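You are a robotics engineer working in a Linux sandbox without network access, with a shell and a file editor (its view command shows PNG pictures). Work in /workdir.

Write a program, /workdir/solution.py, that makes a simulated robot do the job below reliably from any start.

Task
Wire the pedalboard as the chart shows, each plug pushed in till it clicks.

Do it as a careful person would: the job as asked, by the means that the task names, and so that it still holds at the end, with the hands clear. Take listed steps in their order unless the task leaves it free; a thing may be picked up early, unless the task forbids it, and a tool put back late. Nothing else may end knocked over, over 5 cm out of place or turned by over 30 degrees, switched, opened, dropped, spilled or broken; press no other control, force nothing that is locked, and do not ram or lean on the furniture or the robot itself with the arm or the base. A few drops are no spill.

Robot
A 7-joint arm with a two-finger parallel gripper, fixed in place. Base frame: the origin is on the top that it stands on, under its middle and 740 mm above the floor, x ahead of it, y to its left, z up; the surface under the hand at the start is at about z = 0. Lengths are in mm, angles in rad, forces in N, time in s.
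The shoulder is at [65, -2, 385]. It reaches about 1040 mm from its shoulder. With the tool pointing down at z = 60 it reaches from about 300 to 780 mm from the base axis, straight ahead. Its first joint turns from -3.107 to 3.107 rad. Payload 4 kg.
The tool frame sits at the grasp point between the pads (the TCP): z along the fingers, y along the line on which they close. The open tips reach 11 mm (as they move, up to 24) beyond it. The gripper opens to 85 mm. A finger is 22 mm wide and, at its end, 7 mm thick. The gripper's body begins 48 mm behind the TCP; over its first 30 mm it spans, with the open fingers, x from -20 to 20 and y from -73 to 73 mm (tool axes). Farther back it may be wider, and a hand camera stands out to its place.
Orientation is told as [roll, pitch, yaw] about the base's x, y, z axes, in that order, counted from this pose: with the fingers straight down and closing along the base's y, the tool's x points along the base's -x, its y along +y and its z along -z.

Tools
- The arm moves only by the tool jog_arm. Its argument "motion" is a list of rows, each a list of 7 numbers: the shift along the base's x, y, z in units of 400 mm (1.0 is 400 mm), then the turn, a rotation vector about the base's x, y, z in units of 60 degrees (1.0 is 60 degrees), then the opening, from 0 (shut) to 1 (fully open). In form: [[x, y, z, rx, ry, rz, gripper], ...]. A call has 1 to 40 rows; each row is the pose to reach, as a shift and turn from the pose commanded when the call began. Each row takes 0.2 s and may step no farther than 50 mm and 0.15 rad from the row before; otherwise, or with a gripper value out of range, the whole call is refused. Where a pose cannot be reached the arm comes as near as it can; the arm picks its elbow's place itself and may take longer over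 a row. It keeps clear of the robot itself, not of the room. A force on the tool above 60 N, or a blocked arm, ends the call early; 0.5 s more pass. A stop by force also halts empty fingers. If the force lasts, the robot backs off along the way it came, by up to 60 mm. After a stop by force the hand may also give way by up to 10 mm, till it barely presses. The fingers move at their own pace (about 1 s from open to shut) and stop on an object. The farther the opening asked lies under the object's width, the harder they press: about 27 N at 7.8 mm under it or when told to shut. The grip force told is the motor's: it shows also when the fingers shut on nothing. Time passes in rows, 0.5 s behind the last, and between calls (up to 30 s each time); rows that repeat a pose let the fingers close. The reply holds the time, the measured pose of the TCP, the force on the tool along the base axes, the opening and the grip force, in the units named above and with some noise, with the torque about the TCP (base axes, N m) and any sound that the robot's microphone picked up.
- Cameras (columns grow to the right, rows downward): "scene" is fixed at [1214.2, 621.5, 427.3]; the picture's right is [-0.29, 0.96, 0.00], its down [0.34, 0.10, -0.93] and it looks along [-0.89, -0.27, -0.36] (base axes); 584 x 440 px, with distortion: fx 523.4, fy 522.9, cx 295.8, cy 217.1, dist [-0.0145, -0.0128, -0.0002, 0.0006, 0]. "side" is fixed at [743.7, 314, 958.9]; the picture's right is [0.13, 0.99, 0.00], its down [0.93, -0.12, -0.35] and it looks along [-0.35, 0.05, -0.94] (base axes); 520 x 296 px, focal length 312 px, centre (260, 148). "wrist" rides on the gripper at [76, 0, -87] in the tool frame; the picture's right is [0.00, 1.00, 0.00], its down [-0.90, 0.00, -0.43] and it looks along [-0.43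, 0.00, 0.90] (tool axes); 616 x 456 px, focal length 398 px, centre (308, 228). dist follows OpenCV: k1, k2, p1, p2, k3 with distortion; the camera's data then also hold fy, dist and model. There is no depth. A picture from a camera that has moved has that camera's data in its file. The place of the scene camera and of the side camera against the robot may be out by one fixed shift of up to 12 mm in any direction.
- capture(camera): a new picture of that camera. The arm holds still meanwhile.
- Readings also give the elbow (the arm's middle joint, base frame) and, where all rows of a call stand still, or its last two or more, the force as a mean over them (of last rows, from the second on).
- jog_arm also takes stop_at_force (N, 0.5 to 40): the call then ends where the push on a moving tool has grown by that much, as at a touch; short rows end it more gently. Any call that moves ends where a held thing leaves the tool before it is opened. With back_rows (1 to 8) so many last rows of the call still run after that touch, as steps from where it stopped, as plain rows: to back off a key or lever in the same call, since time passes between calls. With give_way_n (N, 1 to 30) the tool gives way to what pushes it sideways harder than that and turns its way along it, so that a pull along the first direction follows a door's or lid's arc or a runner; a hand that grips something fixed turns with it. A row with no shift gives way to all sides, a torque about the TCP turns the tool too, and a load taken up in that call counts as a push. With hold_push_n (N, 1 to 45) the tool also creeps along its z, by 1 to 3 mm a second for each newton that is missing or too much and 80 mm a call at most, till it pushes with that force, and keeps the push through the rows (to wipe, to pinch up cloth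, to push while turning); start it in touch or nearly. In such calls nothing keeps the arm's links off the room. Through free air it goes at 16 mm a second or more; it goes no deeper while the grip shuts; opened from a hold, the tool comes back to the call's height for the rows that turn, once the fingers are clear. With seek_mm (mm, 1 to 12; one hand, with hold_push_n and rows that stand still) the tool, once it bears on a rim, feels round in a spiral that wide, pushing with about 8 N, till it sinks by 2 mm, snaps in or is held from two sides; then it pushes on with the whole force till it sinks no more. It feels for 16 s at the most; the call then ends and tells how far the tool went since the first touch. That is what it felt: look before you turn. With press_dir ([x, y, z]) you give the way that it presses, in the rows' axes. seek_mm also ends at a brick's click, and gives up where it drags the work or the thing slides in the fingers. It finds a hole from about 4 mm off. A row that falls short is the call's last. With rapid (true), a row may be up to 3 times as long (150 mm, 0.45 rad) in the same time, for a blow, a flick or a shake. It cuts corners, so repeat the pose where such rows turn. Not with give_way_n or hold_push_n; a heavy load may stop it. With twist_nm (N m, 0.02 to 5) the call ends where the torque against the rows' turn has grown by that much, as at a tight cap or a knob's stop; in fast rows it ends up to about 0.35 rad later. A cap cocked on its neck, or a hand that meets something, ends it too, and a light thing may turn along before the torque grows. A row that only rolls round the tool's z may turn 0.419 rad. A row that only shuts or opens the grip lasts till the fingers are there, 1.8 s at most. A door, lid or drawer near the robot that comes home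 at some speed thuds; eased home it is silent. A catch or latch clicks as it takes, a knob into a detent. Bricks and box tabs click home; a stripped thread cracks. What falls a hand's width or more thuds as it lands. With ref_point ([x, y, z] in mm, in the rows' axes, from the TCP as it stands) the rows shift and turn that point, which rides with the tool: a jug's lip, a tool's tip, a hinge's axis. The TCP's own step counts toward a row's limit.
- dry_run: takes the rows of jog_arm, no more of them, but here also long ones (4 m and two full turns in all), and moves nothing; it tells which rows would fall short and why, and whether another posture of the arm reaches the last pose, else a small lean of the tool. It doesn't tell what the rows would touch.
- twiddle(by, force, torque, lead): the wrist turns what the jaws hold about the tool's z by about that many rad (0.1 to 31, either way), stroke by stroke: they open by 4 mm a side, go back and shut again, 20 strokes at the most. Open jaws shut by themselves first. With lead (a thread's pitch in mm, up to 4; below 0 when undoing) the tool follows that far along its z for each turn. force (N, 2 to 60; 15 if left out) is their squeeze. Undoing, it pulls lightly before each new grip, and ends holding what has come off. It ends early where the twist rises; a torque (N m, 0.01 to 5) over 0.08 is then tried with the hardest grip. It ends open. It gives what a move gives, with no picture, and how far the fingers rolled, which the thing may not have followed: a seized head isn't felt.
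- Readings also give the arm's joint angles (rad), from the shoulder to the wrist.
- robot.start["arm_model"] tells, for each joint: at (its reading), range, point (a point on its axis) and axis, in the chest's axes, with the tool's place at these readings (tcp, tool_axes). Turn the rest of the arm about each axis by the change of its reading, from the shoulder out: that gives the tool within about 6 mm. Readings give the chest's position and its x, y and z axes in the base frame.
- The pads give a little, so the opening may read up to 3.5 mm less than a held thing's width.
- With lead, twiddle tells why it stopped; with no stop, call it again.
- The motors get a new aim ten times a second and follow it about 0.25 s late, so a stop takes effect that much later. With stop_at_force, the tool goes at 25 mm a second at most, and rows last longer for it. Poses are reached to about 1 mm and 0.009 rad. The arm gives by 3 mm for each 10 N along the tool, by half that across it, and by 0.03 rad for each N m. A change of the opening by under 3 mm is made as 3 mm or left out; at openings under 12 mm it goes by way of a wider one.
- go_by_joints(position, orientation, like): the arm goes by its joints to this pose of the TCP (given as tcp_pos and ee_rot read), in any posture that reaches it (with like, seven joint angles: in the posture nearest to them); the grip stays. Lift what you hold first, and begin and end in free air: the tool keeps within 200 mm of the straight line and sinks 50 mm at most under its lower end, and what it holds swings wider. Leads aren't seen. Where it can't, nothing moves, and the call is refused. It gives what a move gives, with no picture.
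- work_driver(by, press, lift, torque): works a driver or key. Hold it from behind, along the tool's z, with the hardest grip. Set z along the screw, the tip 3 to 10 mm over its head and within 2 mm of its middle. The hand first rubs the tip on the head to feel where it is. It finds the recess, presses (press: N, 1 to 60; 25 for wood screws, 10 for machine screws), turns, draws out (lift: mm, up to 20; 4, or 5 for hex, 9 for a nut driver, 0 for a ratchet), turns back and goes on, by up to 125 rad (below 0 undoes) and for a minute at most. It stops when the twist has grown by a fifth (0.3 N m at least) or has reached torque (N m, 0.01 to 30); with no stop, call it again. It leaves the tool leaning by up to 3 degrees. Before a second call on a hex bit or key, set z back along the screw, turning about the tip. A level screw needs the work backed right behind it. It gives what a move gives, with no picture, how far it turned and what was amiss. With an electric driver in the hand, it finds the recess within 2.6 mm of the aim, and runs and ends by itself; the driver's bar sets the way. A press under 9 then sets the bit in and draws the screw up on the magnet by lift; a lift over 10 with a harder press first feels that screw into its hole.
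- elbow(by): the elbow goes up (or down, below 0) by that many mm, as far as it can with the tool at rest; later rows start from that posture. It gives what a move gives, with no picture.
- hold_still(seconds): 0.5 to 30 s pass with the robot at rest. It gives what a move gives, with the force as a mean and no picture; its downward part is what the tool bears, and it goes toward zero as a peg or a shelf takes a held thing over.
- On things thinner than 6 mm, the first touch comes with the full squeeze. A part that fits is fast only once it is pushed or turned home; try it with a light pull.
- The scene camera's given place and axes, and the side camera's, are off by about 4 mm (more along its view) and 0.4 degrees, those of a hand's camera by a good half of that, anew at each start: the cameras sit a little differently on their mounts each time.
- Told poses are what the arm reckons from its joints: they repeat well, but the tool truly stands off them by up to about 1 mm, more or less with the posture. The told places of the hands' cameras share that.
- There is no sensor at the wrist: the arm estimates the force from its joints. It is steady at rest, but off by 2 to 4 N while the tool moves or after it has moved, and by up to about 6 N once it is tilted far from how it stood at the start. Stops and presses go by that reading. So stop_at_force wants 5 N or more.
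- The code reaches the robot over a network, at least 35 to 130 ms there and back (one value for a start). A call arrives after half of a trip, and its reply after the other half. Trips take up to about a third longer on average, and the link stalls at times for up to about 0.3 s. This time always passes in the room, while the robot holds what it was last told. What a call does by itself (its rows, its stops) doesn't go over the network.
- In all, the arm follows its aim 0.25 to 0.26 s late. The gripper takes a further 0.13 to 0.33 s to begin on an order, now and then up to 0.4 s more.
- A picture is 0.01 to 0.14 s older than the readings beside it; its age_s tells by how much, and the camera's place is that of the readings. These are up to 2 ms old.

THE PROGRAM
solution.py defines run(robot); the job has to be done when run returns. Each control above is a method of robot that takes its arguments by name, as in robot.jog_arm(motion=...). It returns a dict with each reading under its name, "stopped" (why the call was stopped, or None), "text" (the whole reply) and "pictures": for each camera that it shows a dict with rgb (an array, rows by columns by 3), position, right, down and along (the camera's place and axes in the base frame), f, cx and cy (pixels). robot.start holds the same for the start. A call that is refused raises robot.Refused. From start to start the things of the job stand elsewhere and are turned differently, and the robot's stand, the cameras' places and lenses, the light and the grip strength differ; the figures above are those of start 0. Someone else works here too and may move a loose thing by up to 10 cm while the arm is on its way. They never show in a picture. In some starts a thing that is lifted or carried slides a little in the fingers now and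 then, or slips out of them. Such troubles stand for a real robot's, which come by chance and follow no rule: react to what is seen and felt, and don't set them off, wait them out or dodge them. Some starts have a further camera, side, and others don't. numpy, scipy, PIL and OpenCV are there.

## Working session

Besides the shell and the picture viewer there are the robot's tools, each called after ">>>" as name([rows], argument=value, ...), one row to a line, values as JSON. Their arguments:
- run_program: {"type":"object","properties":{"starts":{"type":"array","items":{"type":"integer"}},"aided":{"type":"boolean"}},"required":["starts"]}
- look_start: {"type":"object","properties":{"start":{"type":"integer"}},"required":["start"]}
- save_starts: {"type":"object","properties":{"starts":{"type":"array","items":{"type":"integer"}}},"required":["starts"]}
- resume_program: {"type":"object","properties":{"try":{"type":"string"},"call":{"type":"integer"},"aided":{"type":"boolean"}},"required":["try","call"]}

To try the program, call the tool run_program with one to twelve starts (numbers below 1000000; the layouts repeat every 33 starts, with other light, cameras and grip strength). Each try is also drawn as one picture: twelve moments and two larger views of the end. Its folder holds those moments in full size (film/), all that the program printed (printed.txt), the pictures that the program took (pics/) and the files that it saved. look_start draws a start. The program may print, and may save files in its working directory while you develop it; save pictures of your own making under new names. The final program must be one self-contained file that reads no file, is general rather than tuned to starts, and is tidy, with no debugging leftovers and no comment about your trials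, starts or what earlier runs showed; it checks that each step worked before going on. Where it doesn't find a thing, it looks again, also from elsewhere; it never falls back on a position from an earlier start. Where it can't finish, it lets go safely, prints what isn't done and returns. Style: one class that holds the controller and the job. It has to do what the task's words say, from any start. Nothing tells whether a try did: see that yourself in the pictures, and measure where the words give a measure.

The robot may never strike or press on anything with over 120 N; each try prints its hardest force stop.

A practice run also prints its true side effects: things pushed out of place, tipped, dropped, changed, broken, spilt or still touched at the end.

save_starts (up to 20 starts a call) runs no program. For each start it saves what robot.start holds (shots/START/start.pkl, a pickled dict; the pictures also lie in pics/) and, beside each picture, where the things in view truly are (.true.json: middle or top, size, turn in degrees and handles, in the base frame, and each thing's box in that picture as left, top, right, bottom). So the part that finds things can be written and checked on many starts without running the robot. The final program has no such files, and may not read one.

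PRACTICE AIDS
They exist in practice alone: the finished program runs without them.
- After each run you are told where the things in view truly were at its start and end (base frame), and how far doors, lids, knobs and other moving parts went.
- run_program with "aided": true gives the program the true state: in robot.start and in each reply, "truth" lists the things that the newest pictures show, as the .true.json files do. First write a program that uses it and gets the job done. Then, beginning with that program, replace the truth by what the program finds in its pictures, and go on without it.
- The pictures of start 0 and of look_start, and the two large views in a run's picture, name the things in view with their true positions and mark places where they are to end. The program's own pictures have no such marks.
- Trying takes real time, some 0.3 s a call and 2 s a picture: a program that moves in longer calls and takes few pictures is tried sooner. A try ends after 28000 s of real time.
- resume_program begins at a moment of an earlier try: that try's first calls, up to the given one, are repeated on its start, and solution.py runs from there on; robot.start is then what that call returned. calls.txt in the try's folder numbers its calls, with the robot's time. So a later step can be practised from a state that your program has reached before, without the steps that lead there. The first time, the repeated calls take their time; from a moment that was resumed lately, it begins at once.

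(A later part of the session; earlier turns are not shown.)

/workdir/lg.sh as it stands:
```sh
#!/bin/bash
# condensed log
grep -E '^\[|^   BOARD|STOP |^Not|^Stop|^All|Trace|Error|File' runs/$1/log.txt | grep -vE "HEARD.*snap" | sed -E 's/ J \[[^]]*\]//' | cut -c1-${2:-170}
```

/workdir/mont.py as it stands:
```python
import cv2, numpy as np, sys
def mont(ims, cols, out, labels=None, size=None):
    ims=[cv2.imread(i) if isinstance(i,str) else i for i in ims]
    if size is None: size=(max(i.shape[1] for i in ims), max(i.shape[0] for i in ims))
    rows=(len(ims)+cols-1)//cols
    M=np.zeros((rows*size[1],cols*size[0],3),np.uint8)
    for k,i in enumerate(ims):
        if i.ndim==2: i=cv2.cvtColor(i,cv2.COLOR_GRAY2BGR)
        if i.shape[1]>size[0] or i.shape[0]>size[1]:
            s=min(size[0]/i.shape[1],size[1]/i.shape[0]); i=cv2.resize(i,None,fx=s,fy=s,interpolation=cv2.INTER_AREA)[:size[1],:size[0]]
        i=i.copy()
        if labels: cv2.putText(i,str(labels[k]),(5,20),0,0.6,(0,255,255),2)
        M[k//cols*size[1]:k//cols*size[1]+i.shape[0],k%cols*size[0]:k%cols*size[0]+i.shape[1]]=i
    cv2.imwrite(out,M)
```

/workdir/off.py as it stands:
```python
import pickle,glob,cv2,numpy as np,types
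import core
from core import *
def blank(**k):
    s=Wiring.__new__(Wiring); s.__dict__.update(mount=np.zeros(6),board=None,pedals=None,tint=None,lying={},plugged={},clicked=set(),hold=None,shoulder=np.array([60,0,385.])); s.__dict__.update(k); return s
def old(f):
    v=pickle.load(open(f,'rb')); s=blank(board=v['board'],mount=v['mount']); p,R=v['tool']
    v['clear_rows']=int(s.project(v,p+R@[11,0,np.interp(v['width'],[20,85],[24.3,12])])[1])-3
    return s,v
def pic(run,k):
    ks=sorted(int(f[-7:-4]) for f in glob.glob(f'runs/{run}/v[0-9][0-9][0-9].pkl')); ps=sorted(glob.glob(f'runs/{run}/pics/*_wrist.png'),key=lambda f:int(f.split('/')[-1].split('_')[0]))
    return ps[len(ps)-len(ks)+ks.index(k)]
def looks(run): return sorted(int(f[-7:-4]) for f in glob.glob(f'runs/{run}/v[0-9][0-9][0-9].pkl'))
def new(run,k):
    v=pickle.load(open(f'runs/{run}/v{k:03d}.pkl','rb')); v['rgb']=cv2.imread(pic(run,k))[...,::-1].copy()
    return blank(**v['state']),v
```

```bash
cd /workdir && sed -n 790,1110p core.py
```

```text
            hanging = occupied(grip['position'] + entry + column.reshape(-1, 6, 3) @ attitude.T).max(1).mean()
            cost = grip['cost'] + detour + 25 * hanging
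            cost += sum(.5 * (place != 'cord') + (place == old[0]) + .6 * ((along, aside) == old[1:])
                        + ((place, along, aside) == old) for old in failed)
            if detour and self.collides(grip['position'] + entry + BRUSH_Z * UP, attitude, opening):
                cost += 60
            plans.append(dict(grip, cost=cost, key=(place, along, aside), entry=entry))
        plans.sort(key=lambda plan: plan['cost'])
        while True:
            plan = plans[0]
            plans = [other for other in plans if other['stance'] != plan['stance']]
            if not plans or self.reachable(plan['position'], plan['attitude']):
                return plan

    def tug(self):
        """Drags the gripped cord back from the board, so that its plug comes out into the open."""
        position, attitude = self.aim
        away = unit(attitude[:, 0] * [1, 1, 0] - .8 * heading(self.board[2] + np.pi / 2))
        self.move((position + 2 * UP, attitude, 0, 4), (position + 70 * away + 3 * UP, attitude, 0, 5), stop_at_force=9)
        self.release()

    def slip_out(self, plug, occupied):
        """Draws a plug just taken back along the table till no cord hangs over its pin."""
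        axis = heading(plug[3])
        places = np.arange(12, TIP + 6, 3)
        over = grid(places, np.arange(-9, 10, 3), np.arange(6, 52, 3)) @ [axis, np.cross(UP, axis), UP]
        covered = places[occupied(self.world(plug[:3] + over).reshape(len(places), -1, 3)).max(1) > .5]
        position, attitude = self.aim
        for length in np.arange(TIP + 10 - min(covered, default=TIP + 10), 5, -8):
            goal = position - length * heading(self.board[2] + plug[3]) + 3 * UP
            if not self.collides(goal, attitude, 14):
                self.move((position + 2 * UP, attitude, 0, 4), (goal, attitude, 0, 5), stop_at_force=9)
                return

    def pick(self, plug, plan):
        """Takes a lying plug by the planned grip; False, with the hand withdrawn, if it isn't in the fingers."""
        position, attitude, opening = plan['position'], plan['attitude'], plan['opening']
        back = attitude[:, 2] / attitude[2, 2]

        def leg(height, entry, step):
            return position + entry + back * height, attitude, opening, step

        above = leg(122 - position[2], plan['entry'], 30)
        self.travel(above)
        self.move(above)
        rest = plan['rest'] + 1
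        arrived = self.move(leg(BRUSH_Z, plan['entry'], 5), leg(BRUSH_Z, 0, 5), leg(rest, 0, 3), stop_at_force=8)
        if arrived or np.linalg.norm(self.pose()[0] - position - back * rest) < 2:
            self.move((position, attitude, opening, 5))
            self.grip(0)
            if abs(self.reply['grip_width'] - plan['width'] - .2) < (1 if plan['width'] == 14 else 2.5):
                reached, reached_attitude = self.pose()
                axis = (heading(self.board[2] + plug[3]) - UP * np.tan(pitch(plug))) @ reached_attitude
                self.hold = np.r_[(self.world(plug[:3]) - reached) @ reached_attitude * [1, 0, 1], np.arctan2(axis[2], -axis[0])]
                return True
        self.release(opening)
        return False

    def holding(self):
        return self.reply['grip_width'] > 5

    def held_leg(self, point, way=90 * DEG, step=10):
        """The leg that lays the held plug level, with its barrel at a point of the board frame."""
        return self.leg(point, way, self.hold[3] + .012, self.hold[:3], 0, step)

    def carry(self, goal, way=90 * DEG):
        """Lifts the held plug clear of the board, takes it over the cords and lowers it to the goal."""
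        position, attitude = self.aim
        start = self.local(position + attitude @ self.hold[:3])
        tip = self.local(position + attitude @ (self.hold[:3] + TIP * np.array([-np.cos(self.hold[3]), 0, np.sin(self.hold[3])])))
        used = JACKS[list(self.plugged)]

        def passes(first, second, margin):
            return ((used > min(first, second) - margin) & (used < max(first, second) + margin)).any()

        room = (60 if passes(start[0], tip[0], 14) and start[2] < JACK_Z - 8 else 12) + max(tip[1], start[1])
        out = -heading(self.board[2] + np.pi / 2) * max(room, 0)
        height = 72 if passes(start[0], goal[0], 28) else max(goal[2] + 8, 28)
        raised = position + out + max(height - start[2], 4) * UP
        turning = raised - heading(self.board[2] + np.pi / 2) * max(start[1] - max(room, 0) + 62, 0)
        legs = [(position + out + 4 * UP, attitude, 0, 8), (raised, attitude, 0, 10), (turning, attitude, 0, 10),
                self.held_leg([goal[0], goal[1], height], way), self.held_leg(goal, way, 5)]
        return self.move(*legs, stop_at_force=11) and self.holding()

    def pull_free(self, plug):
        """Lifts the held plug high and away, so that its cord comes out from under the others."""
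        position, attitude = self.aim
        self.move((position + 10 * UP, attitude, 0, 5),
                  self.held_leg([plug[0] - 70, min(plug[1], -90), 250], plug[3]), stop_at_force=7)

    def release(self, opening=22):
        self.hold = None
        self.grip(opening)
        self.withdraw()

    def lay_down(self, goal=None):
        """Lays the held plug on the table, at the goal (u, n) or else right below, and lets go."""
        if goal is not None and self.holding():
            self.carry([*goal, 24])
        for outward in (0, 50):
            if not self.holding():
                break
            position, attitude = self.aim
            corners = grid([-11, 11], [-18, 18], [TIPS]) @ attitude.T
            drop = min((position + attitude @ self.hold[:3])[2] - LYING_Z, position[2] + corners[:, 2].min()) - 1
            clear = position + outward * unit(position * [1, 1, 0])
            clear -= heading(self.board[2] + np.pi / 2) * max(self.local(clear)[1] + 80, 0) * (goal is None)
            self.move((clear, attitude, 0, 8), (clear - drop * UP, attitude, 0, 4), stop_at_force=7)
            if self.pose()[0][2] < position[2] - drop + 10:
                break
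        self.release()

    def free_spot(self, plug, occupied, low, high):
        """A place (u, n) between low and high where a plug can lie clear of the others and in easy reach."""
        def cost(spot):
            point = np.array([*spot, LYING_Z])
            crowd = occupied(self.world(point + grid(np.arange(-20, 21, 4), np.arange(-34, 48, 4), [0]))[:, None]).mean()
            roll = np.arcsin(self.attitude(point, 90 * DEG, 10 * DEG, 21 * UP)[2, 1])
            return 15 * crowd + (roll / (10 * DEG)) ** 2 + np.hypot(*(spot - plug[:2])) / 100

        spots = sorted(grid(np.arange(low, high + 1, 10), np.arange(-150, -74, 15)), key=cost)
        return next((spot for spot in spots[:12] if self.reachable(*self.held_leg([*spot, LYING_Z])[:2], 22)), spots[0])

    # ---- Plugging in

    def push(self, depth):
        """Pushes the held plug on from the given depth, yielding sideways, till it clicks or is at its end."""
        ahead, start = heading(self.board[2] + np.pi / 2), self.pose()[0]
        self.heard.clear()
        sent, step = 0, PIN + 5 - depth
        while True:
            moving = self.nudge(ahead * step, 4, give_way_n=3)
            sent, step = sent + step, 2.5
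            gone = (self.pose()[0] - start) @ ahead
            clicked = any('snap' in sound or 'click' in sound for sound in self.heard)
            force = -ahead @ self.reply['contact_force']
            if clicked or not moving or depth + gone > PIN + 6 or force > (21 if depth + gone > PIN - 4 else 24):
                break
            if sent - gone > 24:
                break
        if moving:
            self.nudge(-ahead * max(sent - gone - 1, 0), 6)
        self.aim = self.pose()
        return clicked

    def insert(self, colour, jack):
        """Takes the held plug to a jack and pushes it in; the hand ends empty and withdrawn."""
        def at(depth, miss=(0, 0)):
            return np.array([JACKS[jack] + miss[0], depth - TIP, JACK_Z + miss[1]])

        if not self.carry(at(-15)):
            return self.lay_down()
        taken = self.hold
        for miss in ((0, 0), (0, 0), (0, -2.5), (0, 2.5)):
            view, self.hold = self.look(), taken
            if not self.faces(view, jack) or self.fit_held(view, colour) < .3 or self.fouled(view, colour, jack):
                break
            if not -8 * DEG < self.hold[3] < 30 * DEG or self.hold[2] > TIPS + .5:
                break
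            position, attitude, _, _ = self.held_leg(at(PIN / 2, miss))
            ahead = heading(self.board[2] + np.pi / 2)
            position = position - ahead * PIN / 2
            self.move((position - 7 * ahead, attitude, 0, 5))
            reached, reached_attitude = self.pose()
            self.move((self.aim[0] + position - 4 * ahead - reached, attitude @ reached_attitude.T @ self.aim[1], 0, 5))
            self.nudge(16 * ahead, 3, stop_at_force=7)
            depth = (self.pose()[0] - position) @ ahead
            if not self.holding():
                break
            if depth > 7.5:
                self.plugged[jack] = colour
                if self.push(depth):
                    self.clicked.add(jack)
                return self.release()
            self.aim = self.pose()
            self.move(self.held_leg(at(-15), step=5))
        self.lay_down()

    def press_home(self, jack, gap):
        """Takes hold of a plug that stands in its jack and pushes it home; draws it out if it won't go."""
        point, carried = np.array([JACKS[jack], PIN - TIP - gap - 4, JACK_Z]), 12 * UP
        position, attitude, _, _ = self.leg(point, lean=8 * DEG, carried=carried)
        back = attitude[:, 2] / attitude[2, 2]
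        above = position + 70 * back, attitude, 23, 30
        self.travel(above)
        self.move(above)
        if self.move((position, attitude, 23, 4), stop_at_force=8):
            self.grip(0)
        if abs(self.reply['grip_width'] - 14.2) > 1:
            return self.release()
        if self.push(PIN - gap):
            self.clicked.add(jack)
            return self.release()
        if self.nudge(-heading(self.board[2] + np.pi / 2) * (PIN + 12), 4, stop_at_force=6 if gap < 2 else 14):
            del self.plugged[jack]
            self.hold = np.r_[carried + [-4, 0, 0], 8 * DEG]
            return self.lay_down()
        if gap < 2:
            self.clicked.add(jack)
        self.aim = self.pose()
        self.release()

    # ---- The job

    def fetch(self, colour, side, failed):
        """Picks up a loose plug; returns it, whether the grip will do for plugging in, and the obstacle map."""
        located = self.locate(colour, side)
        if not located:
            return None
        plug, views = located
        cord = self.trace_cord(views[-1], colour, plug)
        clutters = [self.clutter(view, colour, plug, cord) for view in views]

        def occupied(points):
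            return np.min([self.sample(view, mask, points, outside=1) for view, mask in zip(views, clutters)], 0)

        plan = self.plan_grip(plug, cord, occupied, failed)
        if not self.pick(plug, plan):
            failed.append(plan['key'])
        elif plan['key'][0] == 'cord':
            self.tug()
            failed.clear()
        else:
            self.slip_out(plug, occupied)
            return plug, plan['firm'], occupied
        return None

    def set_aside(self, colour, edge):
        """Moves a lead to the left of the given u, where the cords of the others won't hang over it."""
        failed = []
        for _ in range(5):
            plugs = self.lying[colour]
            if plugs[-1][0] < edge - 12:
                return
            side, limit = (0, edge - 70) if len(plugs) > 1 and plugs[0][0] > edge - 55 else (-1, edge - 25)
            taken = self.fetch(colour, side, failed)
            if taken:
                self.lay_down(self.free_spot(taken[0], taken[2], limit - 10, limit))
                self.overview(limit + 80)

    def plug_in(self, colour, side, jack, stays_left):
        """Gets a plug of the lead clicked into the jack, mending whatever goes amiss on the way."""
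        failed = []
        for _ in range(8):
            if jack in self.plugged and jack not in self.clicked:
                view = self.overview(JACKS[jack], -100, 230)
                gap = self.jack_gap(view, jack) if jack in self.plugged else None
                if gap is None:
                    self.plugged.pop(jack, None)
                else:
                    self.press_home(jack, gap)
            elif jack not in self.plugged:
                taken = self.fetch(colour, side, failed)
                if taken and taken[1]:
                    if stays_left and colour not in self.plugged.values():
                        self.pull_free(taken[0])
                    self.insert(colour, jack)
                elif taken:
                    plug, _, occupied = taken
                    used = JACKS[list(self.plugged) or [jack]]
                    if JACKS[jack] > used.min() and stays_left and colour in self.plugged.values():
                        span = JACKS[jack] - 20, JACKS[jack] + 20
                    else:
                        span = (used.min() - 70, used.min() - 30) if stays_left else (used.max() + 45, used.max() + 145)
                    self.lay_down(self.free_spot(plug, occupied, *span))
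            if jack in self.clicked:
                return

    def inspect(self):
        """Looks along the jacks and forgets the click of every plug that stands off its seat."""
        for u in (-125, 0, 125):
            view = self.overview(u, -105, 240)
            for jack in list(self.clicked):
                gap = self.jack_gap(view, jack) if abs(JACKS[jack] - u) < 70 else None
                if gap is not None and gap > 4:
                    self.clicked.discard(jack)

    def plan_steps(self, lines):
        """Short lines go in from the left, each with the next lead; the longest goes last, over the others."""
        for place in ((0, -190, 410), (-130, -190), (130, -190), (0, -290, 400)):
            if sum(len(plugs) for plugs in self.lying.values()) < 2 * len(lines):
                self.overview(*place)
        colours = sorted(self.lying, key=lambda colour: np.mean(self.lying[colour], 0)[0])
        if len(colours) < len(lines):
            raise LookupError('too few leads were found')
        *short, longest = sorted(lines, key=lambda line: (line[1] - line[0], line[0]))
        steps = [(colour, 0, jack, False) for colour, line in zip(colours[1:], short) for jack in line]
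        return steps + [(colours[0], -1, jack, True) for jack in longest[::-1]]

    def wire(self, steps):
        for _ in range(3):
            for colour, side, jack, stays_left in steps:
                if jack not in self.clicked:
                    self.plug_in(colour, side, jack, stays_left)
            self.inspect()
            if len(self.clicked) == len(steps):
                return

    def run(self):
        lines = []
        try:
            lines = self.survey()
            steps = self.plan_steps(lines)
            self.set_aside(steps[-1][0], JACKS[min(lines)[0]])
            self.wire(steps)
        except (LookupError, self.robot.Refused) as trouble:
            print('Stopped early:', trouble)
            if self.hold is not None:
                self.lay_down()
        missing = [jack for line in lines for jack in line if jack not in self.clicked]
        for jack in missing:
            print(f"Not done: {('IN', 'OUT')[jack % 2]} of the {PEDAL_COLOURS[self.pedals[jack // 2]]} pedal.")
        if not lines:
            print('Not done: no lead is plugged in.')
        elif not missing:
            print('All plugs have clicked in.')


def run(robot):
    Wiring(robot).run()
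```

```bash
cd /workdir && cat dev.py fault.py; ls runs | tail -30
```

```text
# ======== development wrapper ========
import pickle, sys, time, traceback, contextlib
class Dev(Wiring):
    def __init__(s,robot):
        Wiring.__init__(s,robot); s.k=0; s.t0=time.time(); s.truth=None
    def say(s,*a): print(f"[{s.reply['time_s']:.0f}]",*a)
    def note(s,r):
        s.k+=1
        if r.get('heard'): s.say('HEARD',r['heard'])
        if r.get('truth') and 'pictures' in r and r['pictures']: s.truth=r['truth']
        return super().note(r)
    def jog(s,steps,**o):
        ok=super().jog(steps,**o); l=s.reply; m,M=s.pose()
        if s.board is not None:
            A=turn(UP*s.board[2])
            print('    jog#%d'%s.k,len(steps),' '.join(f'{k[:4]}={v}' for k,v in o.items()),'at',s.local(m).round(1),'err',((m-s.aim[0])@A).round(1),np.degrees(np.linalg.norm(rotvec(M@s.aim[1].T))).round(1),'F',(np.array(l['contact_force'])@A).round(1),'w',l['grip_width'],'J',np.round(l['joint angles'],1).tolist(),'STOP '+l['stopped'][:70] if l['stopped'] else l['text'].split(']]')[-1][:130].replace('\n','|'))
        return ok
    def tplugs(s):
        out=[]
        for x in s.truth or []:
            if 'plug' in x['name']:
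                tl=(x['tilt']-90)*DEG; d=heading(np.array((x['yaw']+90)*DEG)); sg=np.sign(d@heading(s.board[2]+np.pi/2)) or 1; d=d*sg*np.cos(tl)+UP*np.sin(tl)
                out.append((x['name'][0],s.local(np.array(x['centre'])-7*d),d@turn(UP*s.board[2])))
        return sorted(out,key=lambda p:p[1][0])
    def look(s):
        v=super().look(); v['k']=s.k; who=sys._getframe(1).f_code.co_name
        pickle.dump(dict({k:x for k,x in v.items() if k!='rgb'},who=who,truth=s.truth,width=s.reply['grip_width'],state={k:getattr(s,k) for k in('board','mount','pedals','tint','lying','plugged','clicked','hold','shoulder')}),open(f'v{s.k:03d}.pkl','wb'))
        print('   LOOK#%d'%s.k,who,' '.join(f"{c}({p[0]:.0f},{p[1]:.0f},{p[2]:.0f};{np.degrees(np.arctan2(d[1],d[0])):.0f})" for c,p,d in s.tplugs()) if who=='overview' else '')
        return v
    def adjust(s,sg,spread,calibrate=False):
        b=s.board.copy(); super().adjust(sg,spread,calibrate); d=(s.board-b); d[:2]=(d*[1,1,0]@turn(UP*b[2]))[:2]
        print('   BOARD' if np.hypot(*d[:2])>2.5 and spread<10 else '   board',sg[-1][1].tolist(),(d*[1,1,1/DEG]).round(2),s.mount.round(3) if calibrate else '')
    def search_board(s,v): r=super().search_board(v); s.say('SEARCH',*r); return r
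    def read_chart(s,v): r=super().read_chart(v); s.say('CHART',r); return r
    def follow_board(s,v):
        r=super().follow_board(v)
        if not r: s.say('BOARD LOST')
        return r
    def locate(s,c,side):
        r=super().locate(c,side)
        if r:
            p=r[0]; T=[t for t in s.tplugs() if t[0]==c[0]]; e=''
            if T: t=min(T,key=lambda t:np.linalg.norm(t[1]-p[:3])); e=f'err {(p[:3]-t[1]).round(1)} {np.degrees(wrap(p[3]-np.arctan2(t[2][1],t[2][0]))):.0f}'
            s.say('LOCATE',c,(p*[1,1,1,1/DEG]).round(),e)
        else: s.say('LOCATE',c,'NONE')
        return r
    def plan_grip(s,*a):
        p=super().plan_grip(*a); R=p['attitude']; s.say('PLAN',p['key'],'cost %.1f'%p['cost'],'open %.0f'%p['opening'],'lean %.0f roll %.0f'%(np.degrees(np.arcsin(abs(R[2,0]))),np.degrees(np.arcsin(R[2,1]))),'firm' if p['firm'] else 'LOOSE'); return p
    def pick(s,*a):
        r=super().pick(*a)
        if not r: s.say('PICK FAILED')
        return r
    def fit_held(s,v,c):
        h=s.hold.copy(); r=super().fit_held(v,c); p,R=v['tool']; tip=s.local(p+R@(s.hold[:3]+TIP*np.array([-np.cos(s.hold[3]),0,np.sin(s.hold[3])]))); e=''
        T=s.tplugs()
        if T: t=min(T,key=lambda t:np.linalg.norm(t[1]+49*t[2]-tip)); e=(tip-t[1]-49*t[2]).round(1)
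        s.say('HELD %.2f'%r,(s.hold*[1,1,1,1/DEG]).round(1),'moved',((s.hold-h)*[1,1,1,1/DEG]).round(1),'tiperr',e); return r
    def carry(s,*a):
        r=super().carry(*a)
        if not r: s.say('CARRY FAILED')
        return r
    def push(s,d):
        s.peak=0; r=super().push(d); s.say('PUSH from %.0f peak %.0f'%(d,s.peak),'click' if r else 'NO CLICK'); return r
    def nudge(s,*a,**o):
        r=super().nudge(*a,**o); s.peak=max(getattr(s,'peak',0),np.linalg.norm(s.reply['contact_force'])); return r
    def fouled(s,*a):
        r=super().fouled(*a)
        if r: s.say('FOULED')
        return r
    def faces(s,*a):
        r=super().faces(*a)
        if not r: s.say('NOT FACING')
        return r
    def reachable(s,*a):
        r=super().reachable(*a)
        if not r: s.say('UNREACHABLE',s.local(a[0]).round())
        return r
    def slip_out(s,*a):
        p=s.aim[0]; super().slip_out(*a)
        if np.linalg.norm(s.aim[0]-p)>3: s.say('SLIP OUT %.0f'%np.linalg.norm(s.aim[0]-p))
    def follow_plugs(s,v):
        b=s.board.copy(); super().follow_plugs(v)
        if (b!=s.board).any(): s.say('SLID',((s.board-b)*[1,1,1/DEG]).round(1))
    def tug(s): s.say('TUG'); super().tug()
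    def lay_down(s,g=None): s.say('LAY',g); super().lay_down(g)
    def jack_gap(s,v,j): r=super().jack_gap(v,j); print('   gap',j,r if r is None else round(r,1)); return r
    def press_home(s,j,g): s.say('PRESS',j,g); super().press_home(j,g)
    def plug_in(s,*a): s.say('STEP',*a[:3],'real %.0f'%(time.time()-s.t0)); super().plug_in(*a)
def run(robot):
    with open('log.txt','w',buffering=1) as f, contextlib.redirect_stdout(f):
        np.set_printoptions(suppress=True,linewidth=200); d=Dev(robot)
        try:
            if 'RESUME' in globals():
                d.__dict__.update(pickle.load(open('/workdir/runs/%s/v%03d.pkl'%RESUME,'rb'))['state']); d.k=RESUME[1]
                d.wire([(c,0,j,False) for c,l in (('yellow',(1,4)),('blue',(3,6)),('white',(5,8)),('green',(7,10))) for j in l]+[('red',-1,9,True),('red',-1,2,True)])
            else: d.run()
        except Exception: traceback.print_exc(file=f)
        d.say('END',sorted(d.clicked),'real %.0f'%(time.time()-d.t0))
    print(len(d.clicked),'clicked')


# ======== fault injection (dev only) ========
class Faulty(Dev):
    def __init__(s,robot):
        super().__init__(robot); s.rng=np.random.default_rng(int(robot.start['pictures']['scene']['rgb'].sum())+SALT)
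        s.todo={int(j):str(s.rng.choice(KINDS)) for j in s.rng.choice(np.arange(1,11),NF,replace=False)}; s.now=None; s.say('FAULTS',s.todo)
    def spot_board(s):
        if s.rng.random()<BLIND:
            s.say('FAULT blind'); st=s.robot.start['pictures']; keep=dict(st)
            for c in ('scene','side'): st.pop(c,None)
        return super().spot_board()
    def fire(s,*kinds):
        if s.now in kinds: s.say('FAULT',s.now); k,s.now=s.now,None; return k
    def shift(s):
        W={c:[(s.world(p[:3]),p[3]+s.board[2]) for p in P] for c,P in s.lying.items()}
        d=np.r_[s.rng.uniform(20,100)*heading(np.array(s.rng.uniform(0,6.28)))[:2],s.rng.uniform(-.12,.12)]; s.say('  belief off by',(d@turn(UP*s.board[2])*[1,1,57]).round()); s.board=s.board+d
        s.lying={c:[np.r_[s.local(p),h-s.board[2]] for p,h in P] for c,P in W.items()}
    def plug_in(s,c,side,j,left):
        s.now=s.todo.pop(j,None)
        if s.fire('shift_early'): s.shift()
        super().plug_in(c,side,j,left)
    def insert(s,c,j):
        if s.fire('shift_late'): s.shift()
        if s.fire('slide'): s.hold=s.hold+[s.rng.choice([-7,7]),0,s.rng.uniform(-1.5,1.5),s.rng.uniform(-.2,.2)]
        k=s.fire('drop_mid','drop_front')
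        if k:
            p=s.local(s.aim[0]); g=np.array([JACKS[j],-64,44.]); f=1 if k=='drop_front' else s.rng.uniform(.4,.9)
            s.carry([*(p+(g-p)*f)[:2],44 if f==1 else 66]); s.grip(25); s.grip(0); return s.lay_down()
        super().insert(c,j)
    def push(s,d):
        if s.fire('short'):
            s.nudge(heading(s.board[2]+np.pi/2)*(s.rng.uniform(16,26)-d),4,give_way_n=3); s.aim=s.pose(); return False
        r=super().push(d)
        return r and not s.fire('deaf')
Dev=Faulty
018_start30
018_start4
018_start5
018_start7
018_start9
019_start8
020_start103389
020_start10447
020_start113745
020_start116
020_start20778
020_start31109
020_start41440
020_start51770
020_start62102
020_start72433
020_start82739
020_start93065
021_start200
021_start201
021_start202
021_start203
021_start204
021_start205
021_start207
021_start209
021_start210
021_start220
021_start223
021_start228
```

```bash
cd /workdir && ./an.sh '021_start202' 120; ./an.sh '021_start207' 80
```

```text
== 021_start202
 [0] FAULTS {3: 'drop_mid', 9: 'drop_mid', 4: 'drop_front', 7: 'short'}
 [34] LAY [-212. -120.]
y4 [94] FAULT drop_front
y4 [101] LAY None
b3 [156] FAULT drop_mid
b3 [165] LAY None
b3 BOARD [0, 3] [-0.16 2.89 0.25]
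b6 BOARD [2, 5, 6, 7, 8, 9, 10, 11] [ 0.72 -2.58 -0.22]
g7 [334] FAULT short
g7 [341] PRESS 7 13.75
r9 [416] FAULT drop_mid
r9 [433] LAY None
r9 [444] LOCATE red NONE
r9 [452] LOCATE red NONE
r9 [461] LOCATE red NONE
r9 [468] LOCATE red NONE
r9 [476] LOCATE red NONE
r9 [483] LOCATE red NONE
r9 [491] LOCATE red NONE
r2 [499] LOCATE red NONE
r2 [507] LOCATE red NONE
r2 [516] LOCATE red NONE
r2 [524] LOCATE red NONE
r2 [532] LOCATE red NONE
r2 [540] LOCATE red NONE
r2 [548] LOCATE red NONE
r2 [556] LOCATE red NONE
r9 [569] LOCATE red NONE
r9 [578] LOCATE red NONE
r9 [587] LOCATE red NONE
r9 [594] LOCATE red NONE
r9 [602] LOCATE red NONE
r9 [611] LOCATE red NONE
r9 [620] LOCATE red NONE
r9 [628] LOCATE red NONE
r2 [636] LOCATE red NONE
r2 [643] LOCATE red NONE
r2 [652] LOCATE red NONE
r2 [659] LOCATE red NONE
r2 [667] LOCATE red NONE
r2 [674] LOCATE red NONE
r2 [681] LOCATE red NONE
r2 [690] LOCATE red NONE
r9 [699] LOCATE red NONE
r9 [709] LOCATE red NONE
r9 [717] LOCATE red NONE
r9 [725] LOCATE red NONE
r9 [733] LOCATE red NONE
r9 [741] LOCATE red NONE
r9 [750] LOCATE red NONE
r9 [758] LOCATE red NONE
r2 [767] LOCATE red NONE
r2 [775] LOCATE red NONE
r2 [783] LOCATE red NONE
r2 [791] LOCATE red NONE
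r2 [799] LOCATE red NONE
r2 [807] LOCATE red NONE
r2 [816] LOCATE red NONE
r2 [824] LOCATE red NONE
r2 Not done: IN of the blue pedal.
r2 Not done: OUT of the orange pedal.
r2 [830] END [1, 3, 4, 5, 6, 7, 8, 10] real 1941
== 021_start207
 [0] FAULTS {3: 'shift_late', 6: 'shift_late', 8: 'shift_late', 7: 'shift_late'}
 [9] CHART None
 [37] LAY [-257. -120.]
 [67] LAY [-212. -105.]
b3 [165] FAULT shift_late
b3 [165] belief off by [-17. -37. 5.]
b3 [174] NOT FACING
b3 [174] LAY None
b3 [185] BOARD LOST
b3 [186] SEARCH [427. 451. 0.79594487] 8.261904761904763 [5 3 0 2 1 4]
b6 [240] FAULT shift_late
b6 [240] belief off by [43. -3. -4.]
b6 BOARD [6, 9] [-2.29 4.85 0.75]
b6 [245] NOT FACING
b6 [245] LAY None
b6 BOARD [4] [-5.03 -5.28 0.11]
b6 [256] BOARD LOST
b6 [258] SEARCH [424. 450. 0.78794487] 7.511904761904763 [5 3 0 2 1 4]
w8 [351] FAULT shift_late
w8 [351] belief off by [-42. -14. 3.]
w8 BOARD [8] [-3.46 9.7 0.34]
w8 [357] NOT FACING
w8 [357] LAY None
w8 BOARD [8, 10] [-0.39 3.42 -1.14]
w8 [368] BOARD LOST
w8 [370] SEARCH [427. 451. 0.80175804] 7.666666666666666 [5 3 0 2 1 4]
w8 [375] LOCATE white NONE
g7 [425] FAULT shift_late
g7 [425] belief off by [ 65. -30. -4.]
g7 [432] NOT FACING
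g7 [432] LAY None
g7 [443] BOARD LOST
g7 [445] SEARCH [428. 451. 0.79994487] 7.273809523809524 [5 3 0 2 1 4]
r2 [610] HELD 0.73 [ 1. -0.1 16.8 18. ] moved [ 0.2 -0.1 -1.7 7.6] tiperr [3.5 0.5 0. ]
b3 [630] LOCATE blue NONE
b3 [634] LOCATE blue NONE
b3 [638] LOCATE blue NONE
b3 [641] LOCATE blue NONE
b3 [645] LOCATE blue NONE
b3 [648] LOCATE blue NONE
b3 [652] LOCATE blue NONE
b3 [656] LOCATE blue NONE
b3 [665] LOCATE blue NONE
b3 [669] LOCATE blue NONE
b3 [672] LOCATE blue NONE
b3 [676] LOCATE blue NONE
b3 [680] LOCATE blue NONE
b3 [683] LOCATE blue NONE
b3 [687] LOCATE blue NONE
b3 [691] LOCATE blue NONE
b3 Not done: OUT of the blue pedal.
b3 [696] END [1, 2, 4, 5, 6, 7, 8, 9, 10] real 1778
```

```bash
cd /workdir && grep -n "LOOK\|gap\|board\|BOARD" runs/021_start207/log.txt | sed -n '/gap/,$p' | head -60; echo; grep -n "LOOK" runs/021_start202/log.txt | sed -n '50,75p'; cat sh.py
```

```text
488:   gap 1 0.2
489:   gap 2 0.0
490:   gap 4 0.8
492:   LOOK#351 overview y(-187,-18,44;90) r(-141,-18,44;90) b(-106,-19,44;90) y(-59,-19,44;89) w(-23,-19,44;90) b(22,-19,44;89) g(59,-20,44;90) w(104,-19,44;89) r(140,-19,44;89) g(187,-19,44;89)
493:   gap 4 0.8
494:   gap 5 1.0
495:   gap 6 0.8
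496:   gap 7 1.5
498:   LOOK#353 overview y(-187,-18,44;90) r(-141,-18,44;90) b(-106,-19,44;90) y(-59,-19,44;89) w(-23,-19,44;90) b(22,-19,44;89) g(59,-20,44;90) w(104,-19,44;89) r(140,-19,44;89) g(187,-19,44;89)
499:   board [11] [ 0.14 -0.57 -0.08] 
500:   gap 7 1.2
501:   gap 8 0.8
502:   gap 9 -0.2
503:   gap 10 0.0
506:   LOOK#355 overview y(-187,-18,44;90) r(-141,-18,44;90) b(-106,-18,44;90) y(-60,-19,44;89) w(-23,-18,44;90) b(22,-19,44;89) g(59,-19,44;90) w(104,-18,44;89) r(140,-18,44;89) g(187,-18,44;89)
507:   board [0, 11] [ 0.26  0.29 -0.02] 
509:   LOOK#357 locate 
512:   LOOK#359 overview y(-188,-18,44;90) r(-142,-18,44;90) b(-106,-19,44;90) y(-60,-19,44;89) w(-24,-19,44;90) b(21,-19,44;89) g(58,-19,44;90) w(104,-18,44;89) r(140,-18,44;89) g(186,-18,44;89)
513:   board [0, 11] [ 0.34 -0.51  0.02] 
515:   LOOK#361 locate 
518:   LOOK#363 overview y(-188,-18,44;90) r(-142,-18,44;90) b(-107,-18,44;90) y(-60,-18,44;89) w(-24,-18,44;90) b(21,-19,44;89) g(58,-19,44;90) w(103,-18,44;89) r(139,-18,44;89) g(186,-18,44;89)
519:   board [0, 11] [0.05 0.29 0.02] 
521:   LOOK#365 locate 
524:   LOOK#367 overview y(-188,-18,44;90) r(-142,-18,44;90) b(-107,-18,44;90) y(-60,-19,44;89) w(-24,-18,44;90) b(21,-19,44;89) g(58,-19,44;90) w(103,-18,44;89) r(139,-18,44;89) g(186,-18,44;89)
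525:   board [0, 11] [-0.25  0.32  0.02] 
527:   LOOK#369 locate 
530:   LOOK#371 overview y(-188,-18,44;90) r(-142,-18,44;90) b(-107,-19,44;90) y(-60,-19,44;89) w(-24,-19,44;90) b(21,-19,44;89) g(58,-20,44;90) w(103,-19,44;89) r(139,-18,44;89) g(186,-19,44;89)
531:   board [0, 11] [ 0.04  0.05 -0.03] 
533:   LOOK#373 locate 
536:   LOOK#375 overview y(-188,-19,44;90) r(-142,-18,44;90) b(-107,-19,44;90) y(-60,-19,44;89) w(-24,-19,44;90) b(21,-19,44;89) g(58,-20,44;90) w(103,-19,44;89) r(139,-18,44;89) g(186,-19,44;89)
537:   board [0, 11] [-0.06 -0.1  -0.01] 
539:   LOOK#377 locate 
542:   LOOK#379 overview y(-188,-18,44;90) r(-142,-18,44;90) b(-107,-19,44;90) y(-60,-19,44;89) w(-24,-19,44;90) b(21,-19,44;89) g(58,-19,44;90) w(103,-18,44;89) r(139,-18,44;89) g(186,-19,44;89)
543:   board [0, 11] [0.15 0.2  0.  ] 
545:   LOOK#381 locate 
548:   LOOK#383 overview y(-188,-19,44;90) r(-142,-18,44;90) b(-107,-19,44;90) y(-60,-19,44;89) w(-24,-19,44;90) b(21,-19,44;89) g(58,-20,44;90) w(103,-19,44;89) r(139,-18,44;89) g(186,-19,44;89)
549:   board [0, 11] [-0.03 -0.34 -0.01] 
551:   LOOK#385 locate 
554:   LOOK#387 overview y(-188,-18,44;90) r(-142,-18,44;90) b(-107,-18,44;90) y(-60,-19,44;89) w(-24,-18,44;90) b(21,-19,44;89) g(58,-19,44;90) w(103,-18,44;89) r(139,-18,44;89) g(186,-18,44;89)
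555:   board [0] [-0.79  0.13 -0.02] 
556:   gap 1 0.5
557:   gap 2 0.0
558:   gap 4 0.5
560:   LOOK#389 overview y(-187,-19,44;90) r(-141,-18,44;90) b(-106,-19,44;90) y(-59,-19,44;89) w(-23,-19,44;90) b(22,-19,44;89) g(59,-19,44;90) w(104,-18,44;89) r(140,-18,44;89) g(187,-18,44;89)
561:   gap 4 0.2
562:   gap 5 0.8
563:   gap 6 0.2
564:   gap 7 1.0
566:   LOOK#391 overview y(-187,-19,44;90) r(-141,-18,44;90) b(-106,-19,44;90) y(-59,-19,44;89) w(-23,-19,44;90) b(22,-19,44;89) g(59,-19,44;90) w(104,-18,44;89) r(140,-18,44;89) g(187,-18,44;89)
567:   board [11] [0.28 0.15 0.02] 
568:   gap 7 2.2
569:   gap 8 0.5
570:   gap 9 0.0
571:   gap 10 0.0
574:   LOOK#393 overview y(-187,-19,44;90) r(-141,-18,44;90) b(-106,-19,44;90) y(-60,-19,44;89) w(-23,-19,44;90) b(22,-19,44;89) g(59,-20,44;90) w(104,-19,44;89) r(140,-18,44;89) g(187,-19,44;89)
575:   board [0, 11] [ 0.04 -0.27 -0.  ] 
577:   LOOK#395 locate 
580:   LOOK#397 overview y(-187,-18,44;90) r(-142,-18,44;90) b(-106,-18,44;90) y(-60,-19,44;89) w(-23,-19,44;90) b(22,-19,44;89) g(59,-19,44;90) w(104,-18,44;89) r(140,-18,44;89) g(186,-18,44;89)
581:   board [0, 11] [ 0.53 -0.1  -0.01] 
583:   LOOK#399 locate 

363:   LOOK#264 overview r(-230,-105,7;131) y(-186,-19,44;90) b(-104,-18,44;90) y(-58,-18,44;90) w(-22,-19,44;90) r(-18,-84,43;69) b(24,-20,44;90) g(61,-19,44;90) w(106,-19,44;90) g(189,-18,44;91)
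366:   LOOK#266 overview r(-230,-104,7;131) y(-186,-18,44;90) b(-104,-18,44;90) y(-58,-17,44;90) w(-22,-18,44;90) r(-18,-83,43;69) b(23,-19,44;90) g(60,-18,44;90) w(105,-19,44;90) g(188,-18,44;91)
369:   LOOK#268 overview r(-231,-105,7;131) y(-186,-19,44;90) b(-104,-18,44;90) y(-58,-18,44;90) w(-22,-18,44;90) r(-18,-83,43;69) b(23,-20,44;90) g(60,-18,44;90) w(105,-19,44;90) g(188,-18,44;91)
372:   LOOK#270 locate 
375:   LOOK#272 overview r(-229,-104,7;131) y(-185,-18,44;90) b(-103,-18,44;90) y(-57,-17,44;90) w(-21,-18,44;90) r(-17,-83,43;69) b(24,-19,44;90) g(61,-18,44;90) w(106,-19,44;90) g(189,-18,44;91)
378:   LOOK#274 overview r(-231,-105,7;131) y(-186,-19,44;90) b(-104,-18,44;90) y(-58,-17,44;90) w(-22,-18,44;90) r(-19,-83,43;69) b(23,-20,44;90) g(60,-19,44;90) w(105,-19,44;90) g(188,-18,44;91)
381:   LOOK#276 overview r(-230,-105,7;131) y(-186,-19,44;90) b(-104,-18,44;90) y(-58,-18,44;90) w(-22,-18,44;90) r(-18,-83,43;69) b(23,-20,44;90) g(60,-18,44;90) w(105,-19,44;90) g(188,-18,44;91)
384:   LOOK#278 locate 
387:   LOOK#280 overview r(-230,-105,7;131) y(-186,-19,44;90) b(-104,-18,44;90) y(-58,-17,44;90) w(-22,-18,44;90) r(-18,-83,43;69) b(23,-20,44;90) g(60,-18,44;90) w(105,-19,44;90) g(188,-18,44;91)
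390:   LOOK#282 overview r(-230,-105,7;131) y(-186,-19,44;90) b(-104,-18,44;90) y(-58,-18,44;90) w(-22,-18,44;90) r(-18,-84,43;69) b(23,-20,44;90) g(60,-19,44;90) w(105,-19,44;90) g(189,-18,44;91)
393:   LOOK#284 overview r(-230,-105,7;131) y(-185,-19,44;90) b(-103,-18,44;90) y(-57,-18,44;90) w(-21,-18,44;90) r(-17,-84,43;69) b(24,-20,44;90) g(61,-19,44;90) w(106,-19,44;90) g(189,-18,44;91)
396:   LOOK#286 locate 
399:   LOOK#288 overview r(-231,-105,7;131) y(-186,-19,44;90) b(-104,-18,44;90) y(-58,-18,44;90) w(-22,-19,44;90) r(-19,-84,43;69) b(23,-20,44;90) g(60,-19,44;90) w(105,-20,44;90) g(188,-19,44;91)
402:   LOOK#290 overview r(-230,-104,7;131) y(-186,-18,44;90) b(-104,-17,44;90) y(-58,-17,44;90) w(-22,-17,44;90) r(-18,-83,43;69) b(23,-19,44;90) g(60,-18,44;90) w(105,-18,44;90) g(188,-17,44;91)
405:   LOOK#292 overview r(-230,-105,7;131) y(-185,-19,44;90) b(-103,-18,44;90) y(-57,-18,44;90) w(-21,-18,44;90) r(-17,-84,43;69) b(24,-20,44;90) g(61,-19,44;90) w(106,-19,44;90) g(189,-18,44;91)
408:   LOOK#294 locate 
411:   LOOK#296 overview r(-230,-106,7;131) y(-186,-20,44;90) b(-104,-19,44;90) y(-58,-19,44;90) w(-22,-19,44;90) r(-18,-85,43;69) b(23,-21,44;90) g(60,-20,44;90) w(105,-20,44;90) g(188,-20,44;91)
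414:   LOOK#298 overview r(-230,-105,7;131) y(-186,-19,44;90) b(-104,-18,44;90) y(-58,-17,44;90) w(-22,-18,44;90) r(-18,-83,43;69) b(24,-20,44;90) g(60,-18,44;90) w(106,-19,44;90) g(189,-18,44;91)
417:   LOOK#300 overview r(-230,-105,7;131) y(-186,-19,44;90) b(-104,-18,44;90) y(-58,-17,44;90) w(-22,-18,44;90) r(-18,-83,43;69) b(23,-19,44;90) g(60,-18,44;90) w(105,-18,44;90) g(189,-18,44;91)
420:   LOOK#302 locate 
424:   LOOK#304 overview r(-230,-105,7;131) y(-186,-19,44;90) b(-104,-18,44;90) y(-58,-18,44;90) w(-22,-18,44;90) r(-18,-84,43;69) b(23,-20,44;90) g(60,-19,44;90) w(105,-19,44;90) g(188,-18,44;91)
427:   LOOK#306 overview r(-230,-105,7;131) y(-186,-19,44;90) b(-104,-18,44;90) y(-58,-17,44;90) w(-22,-18,44;90) r(-18,-83,43;69) b(23,-20,44;90) g(60,-18,44;90) w(105,-19,44;90) g(188,-18,44;91)
430:   LOOK#308 overview r(-230,-105,7;131) y(-186,-19,44;90) b(-104,-18,44;90) y(-58,-17,44;90) w(-22,-18,44;90) r(-18,-83,43;69) b(23,-19,44;90) g(60,-18,44;90) w(105,-19,44;90) g(188,-18,44;91)
433:   LOOK#310 locate 
436:   LOOK#312 overview r(-231,-105,7;131) y(-186,-19,44;90) b(-104,-18,44;90) y(-58,-17,44;90) w(-22,-18,44;90) r(-18,-83,43;69) b(23,-19,44;90) g(60,-18,44;90) w(105,-19,44;90) g(188,-18,44;91)
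439:   LOOK#314 overview r(-231,-104,7;131) y(-186,-18,44;90) b(-104,-18,44;90) y(-58,-17,44;90) w(-22,-18,44;90) r(-18,-83,43;69) b(23,-19,44;90) g(60,-18,44;90) w(105,-19,44;90) g(188,-18,44;91)
# usage: sh.py run:k,k,k run:k ...   [cols]
import sys,os
from off import *
from mont import mont
if os.path.exists('v/a.png'): os.remove('v/a.png')
ims=[];lab=[];cols=3;full=False
for a in sys.argv[1:]:
    if a=='full': full=True; continue
    if ':' not in a: cols=int(a); continue
    r,ks=a.split(':')
    for k in ks.split(','):
        k=str(min(looks(r),key=lambda x:abs(x-int(k)))); im=cv2.imread(pic(r,int(k))); ims.append(im if full else im[:330]); lab.append(r[-9:]+' #'+k)
if os.path.exists('v/a.png'): os.remove('v/a.png')
mont(ims,cols,'v/a.png',lab)
```

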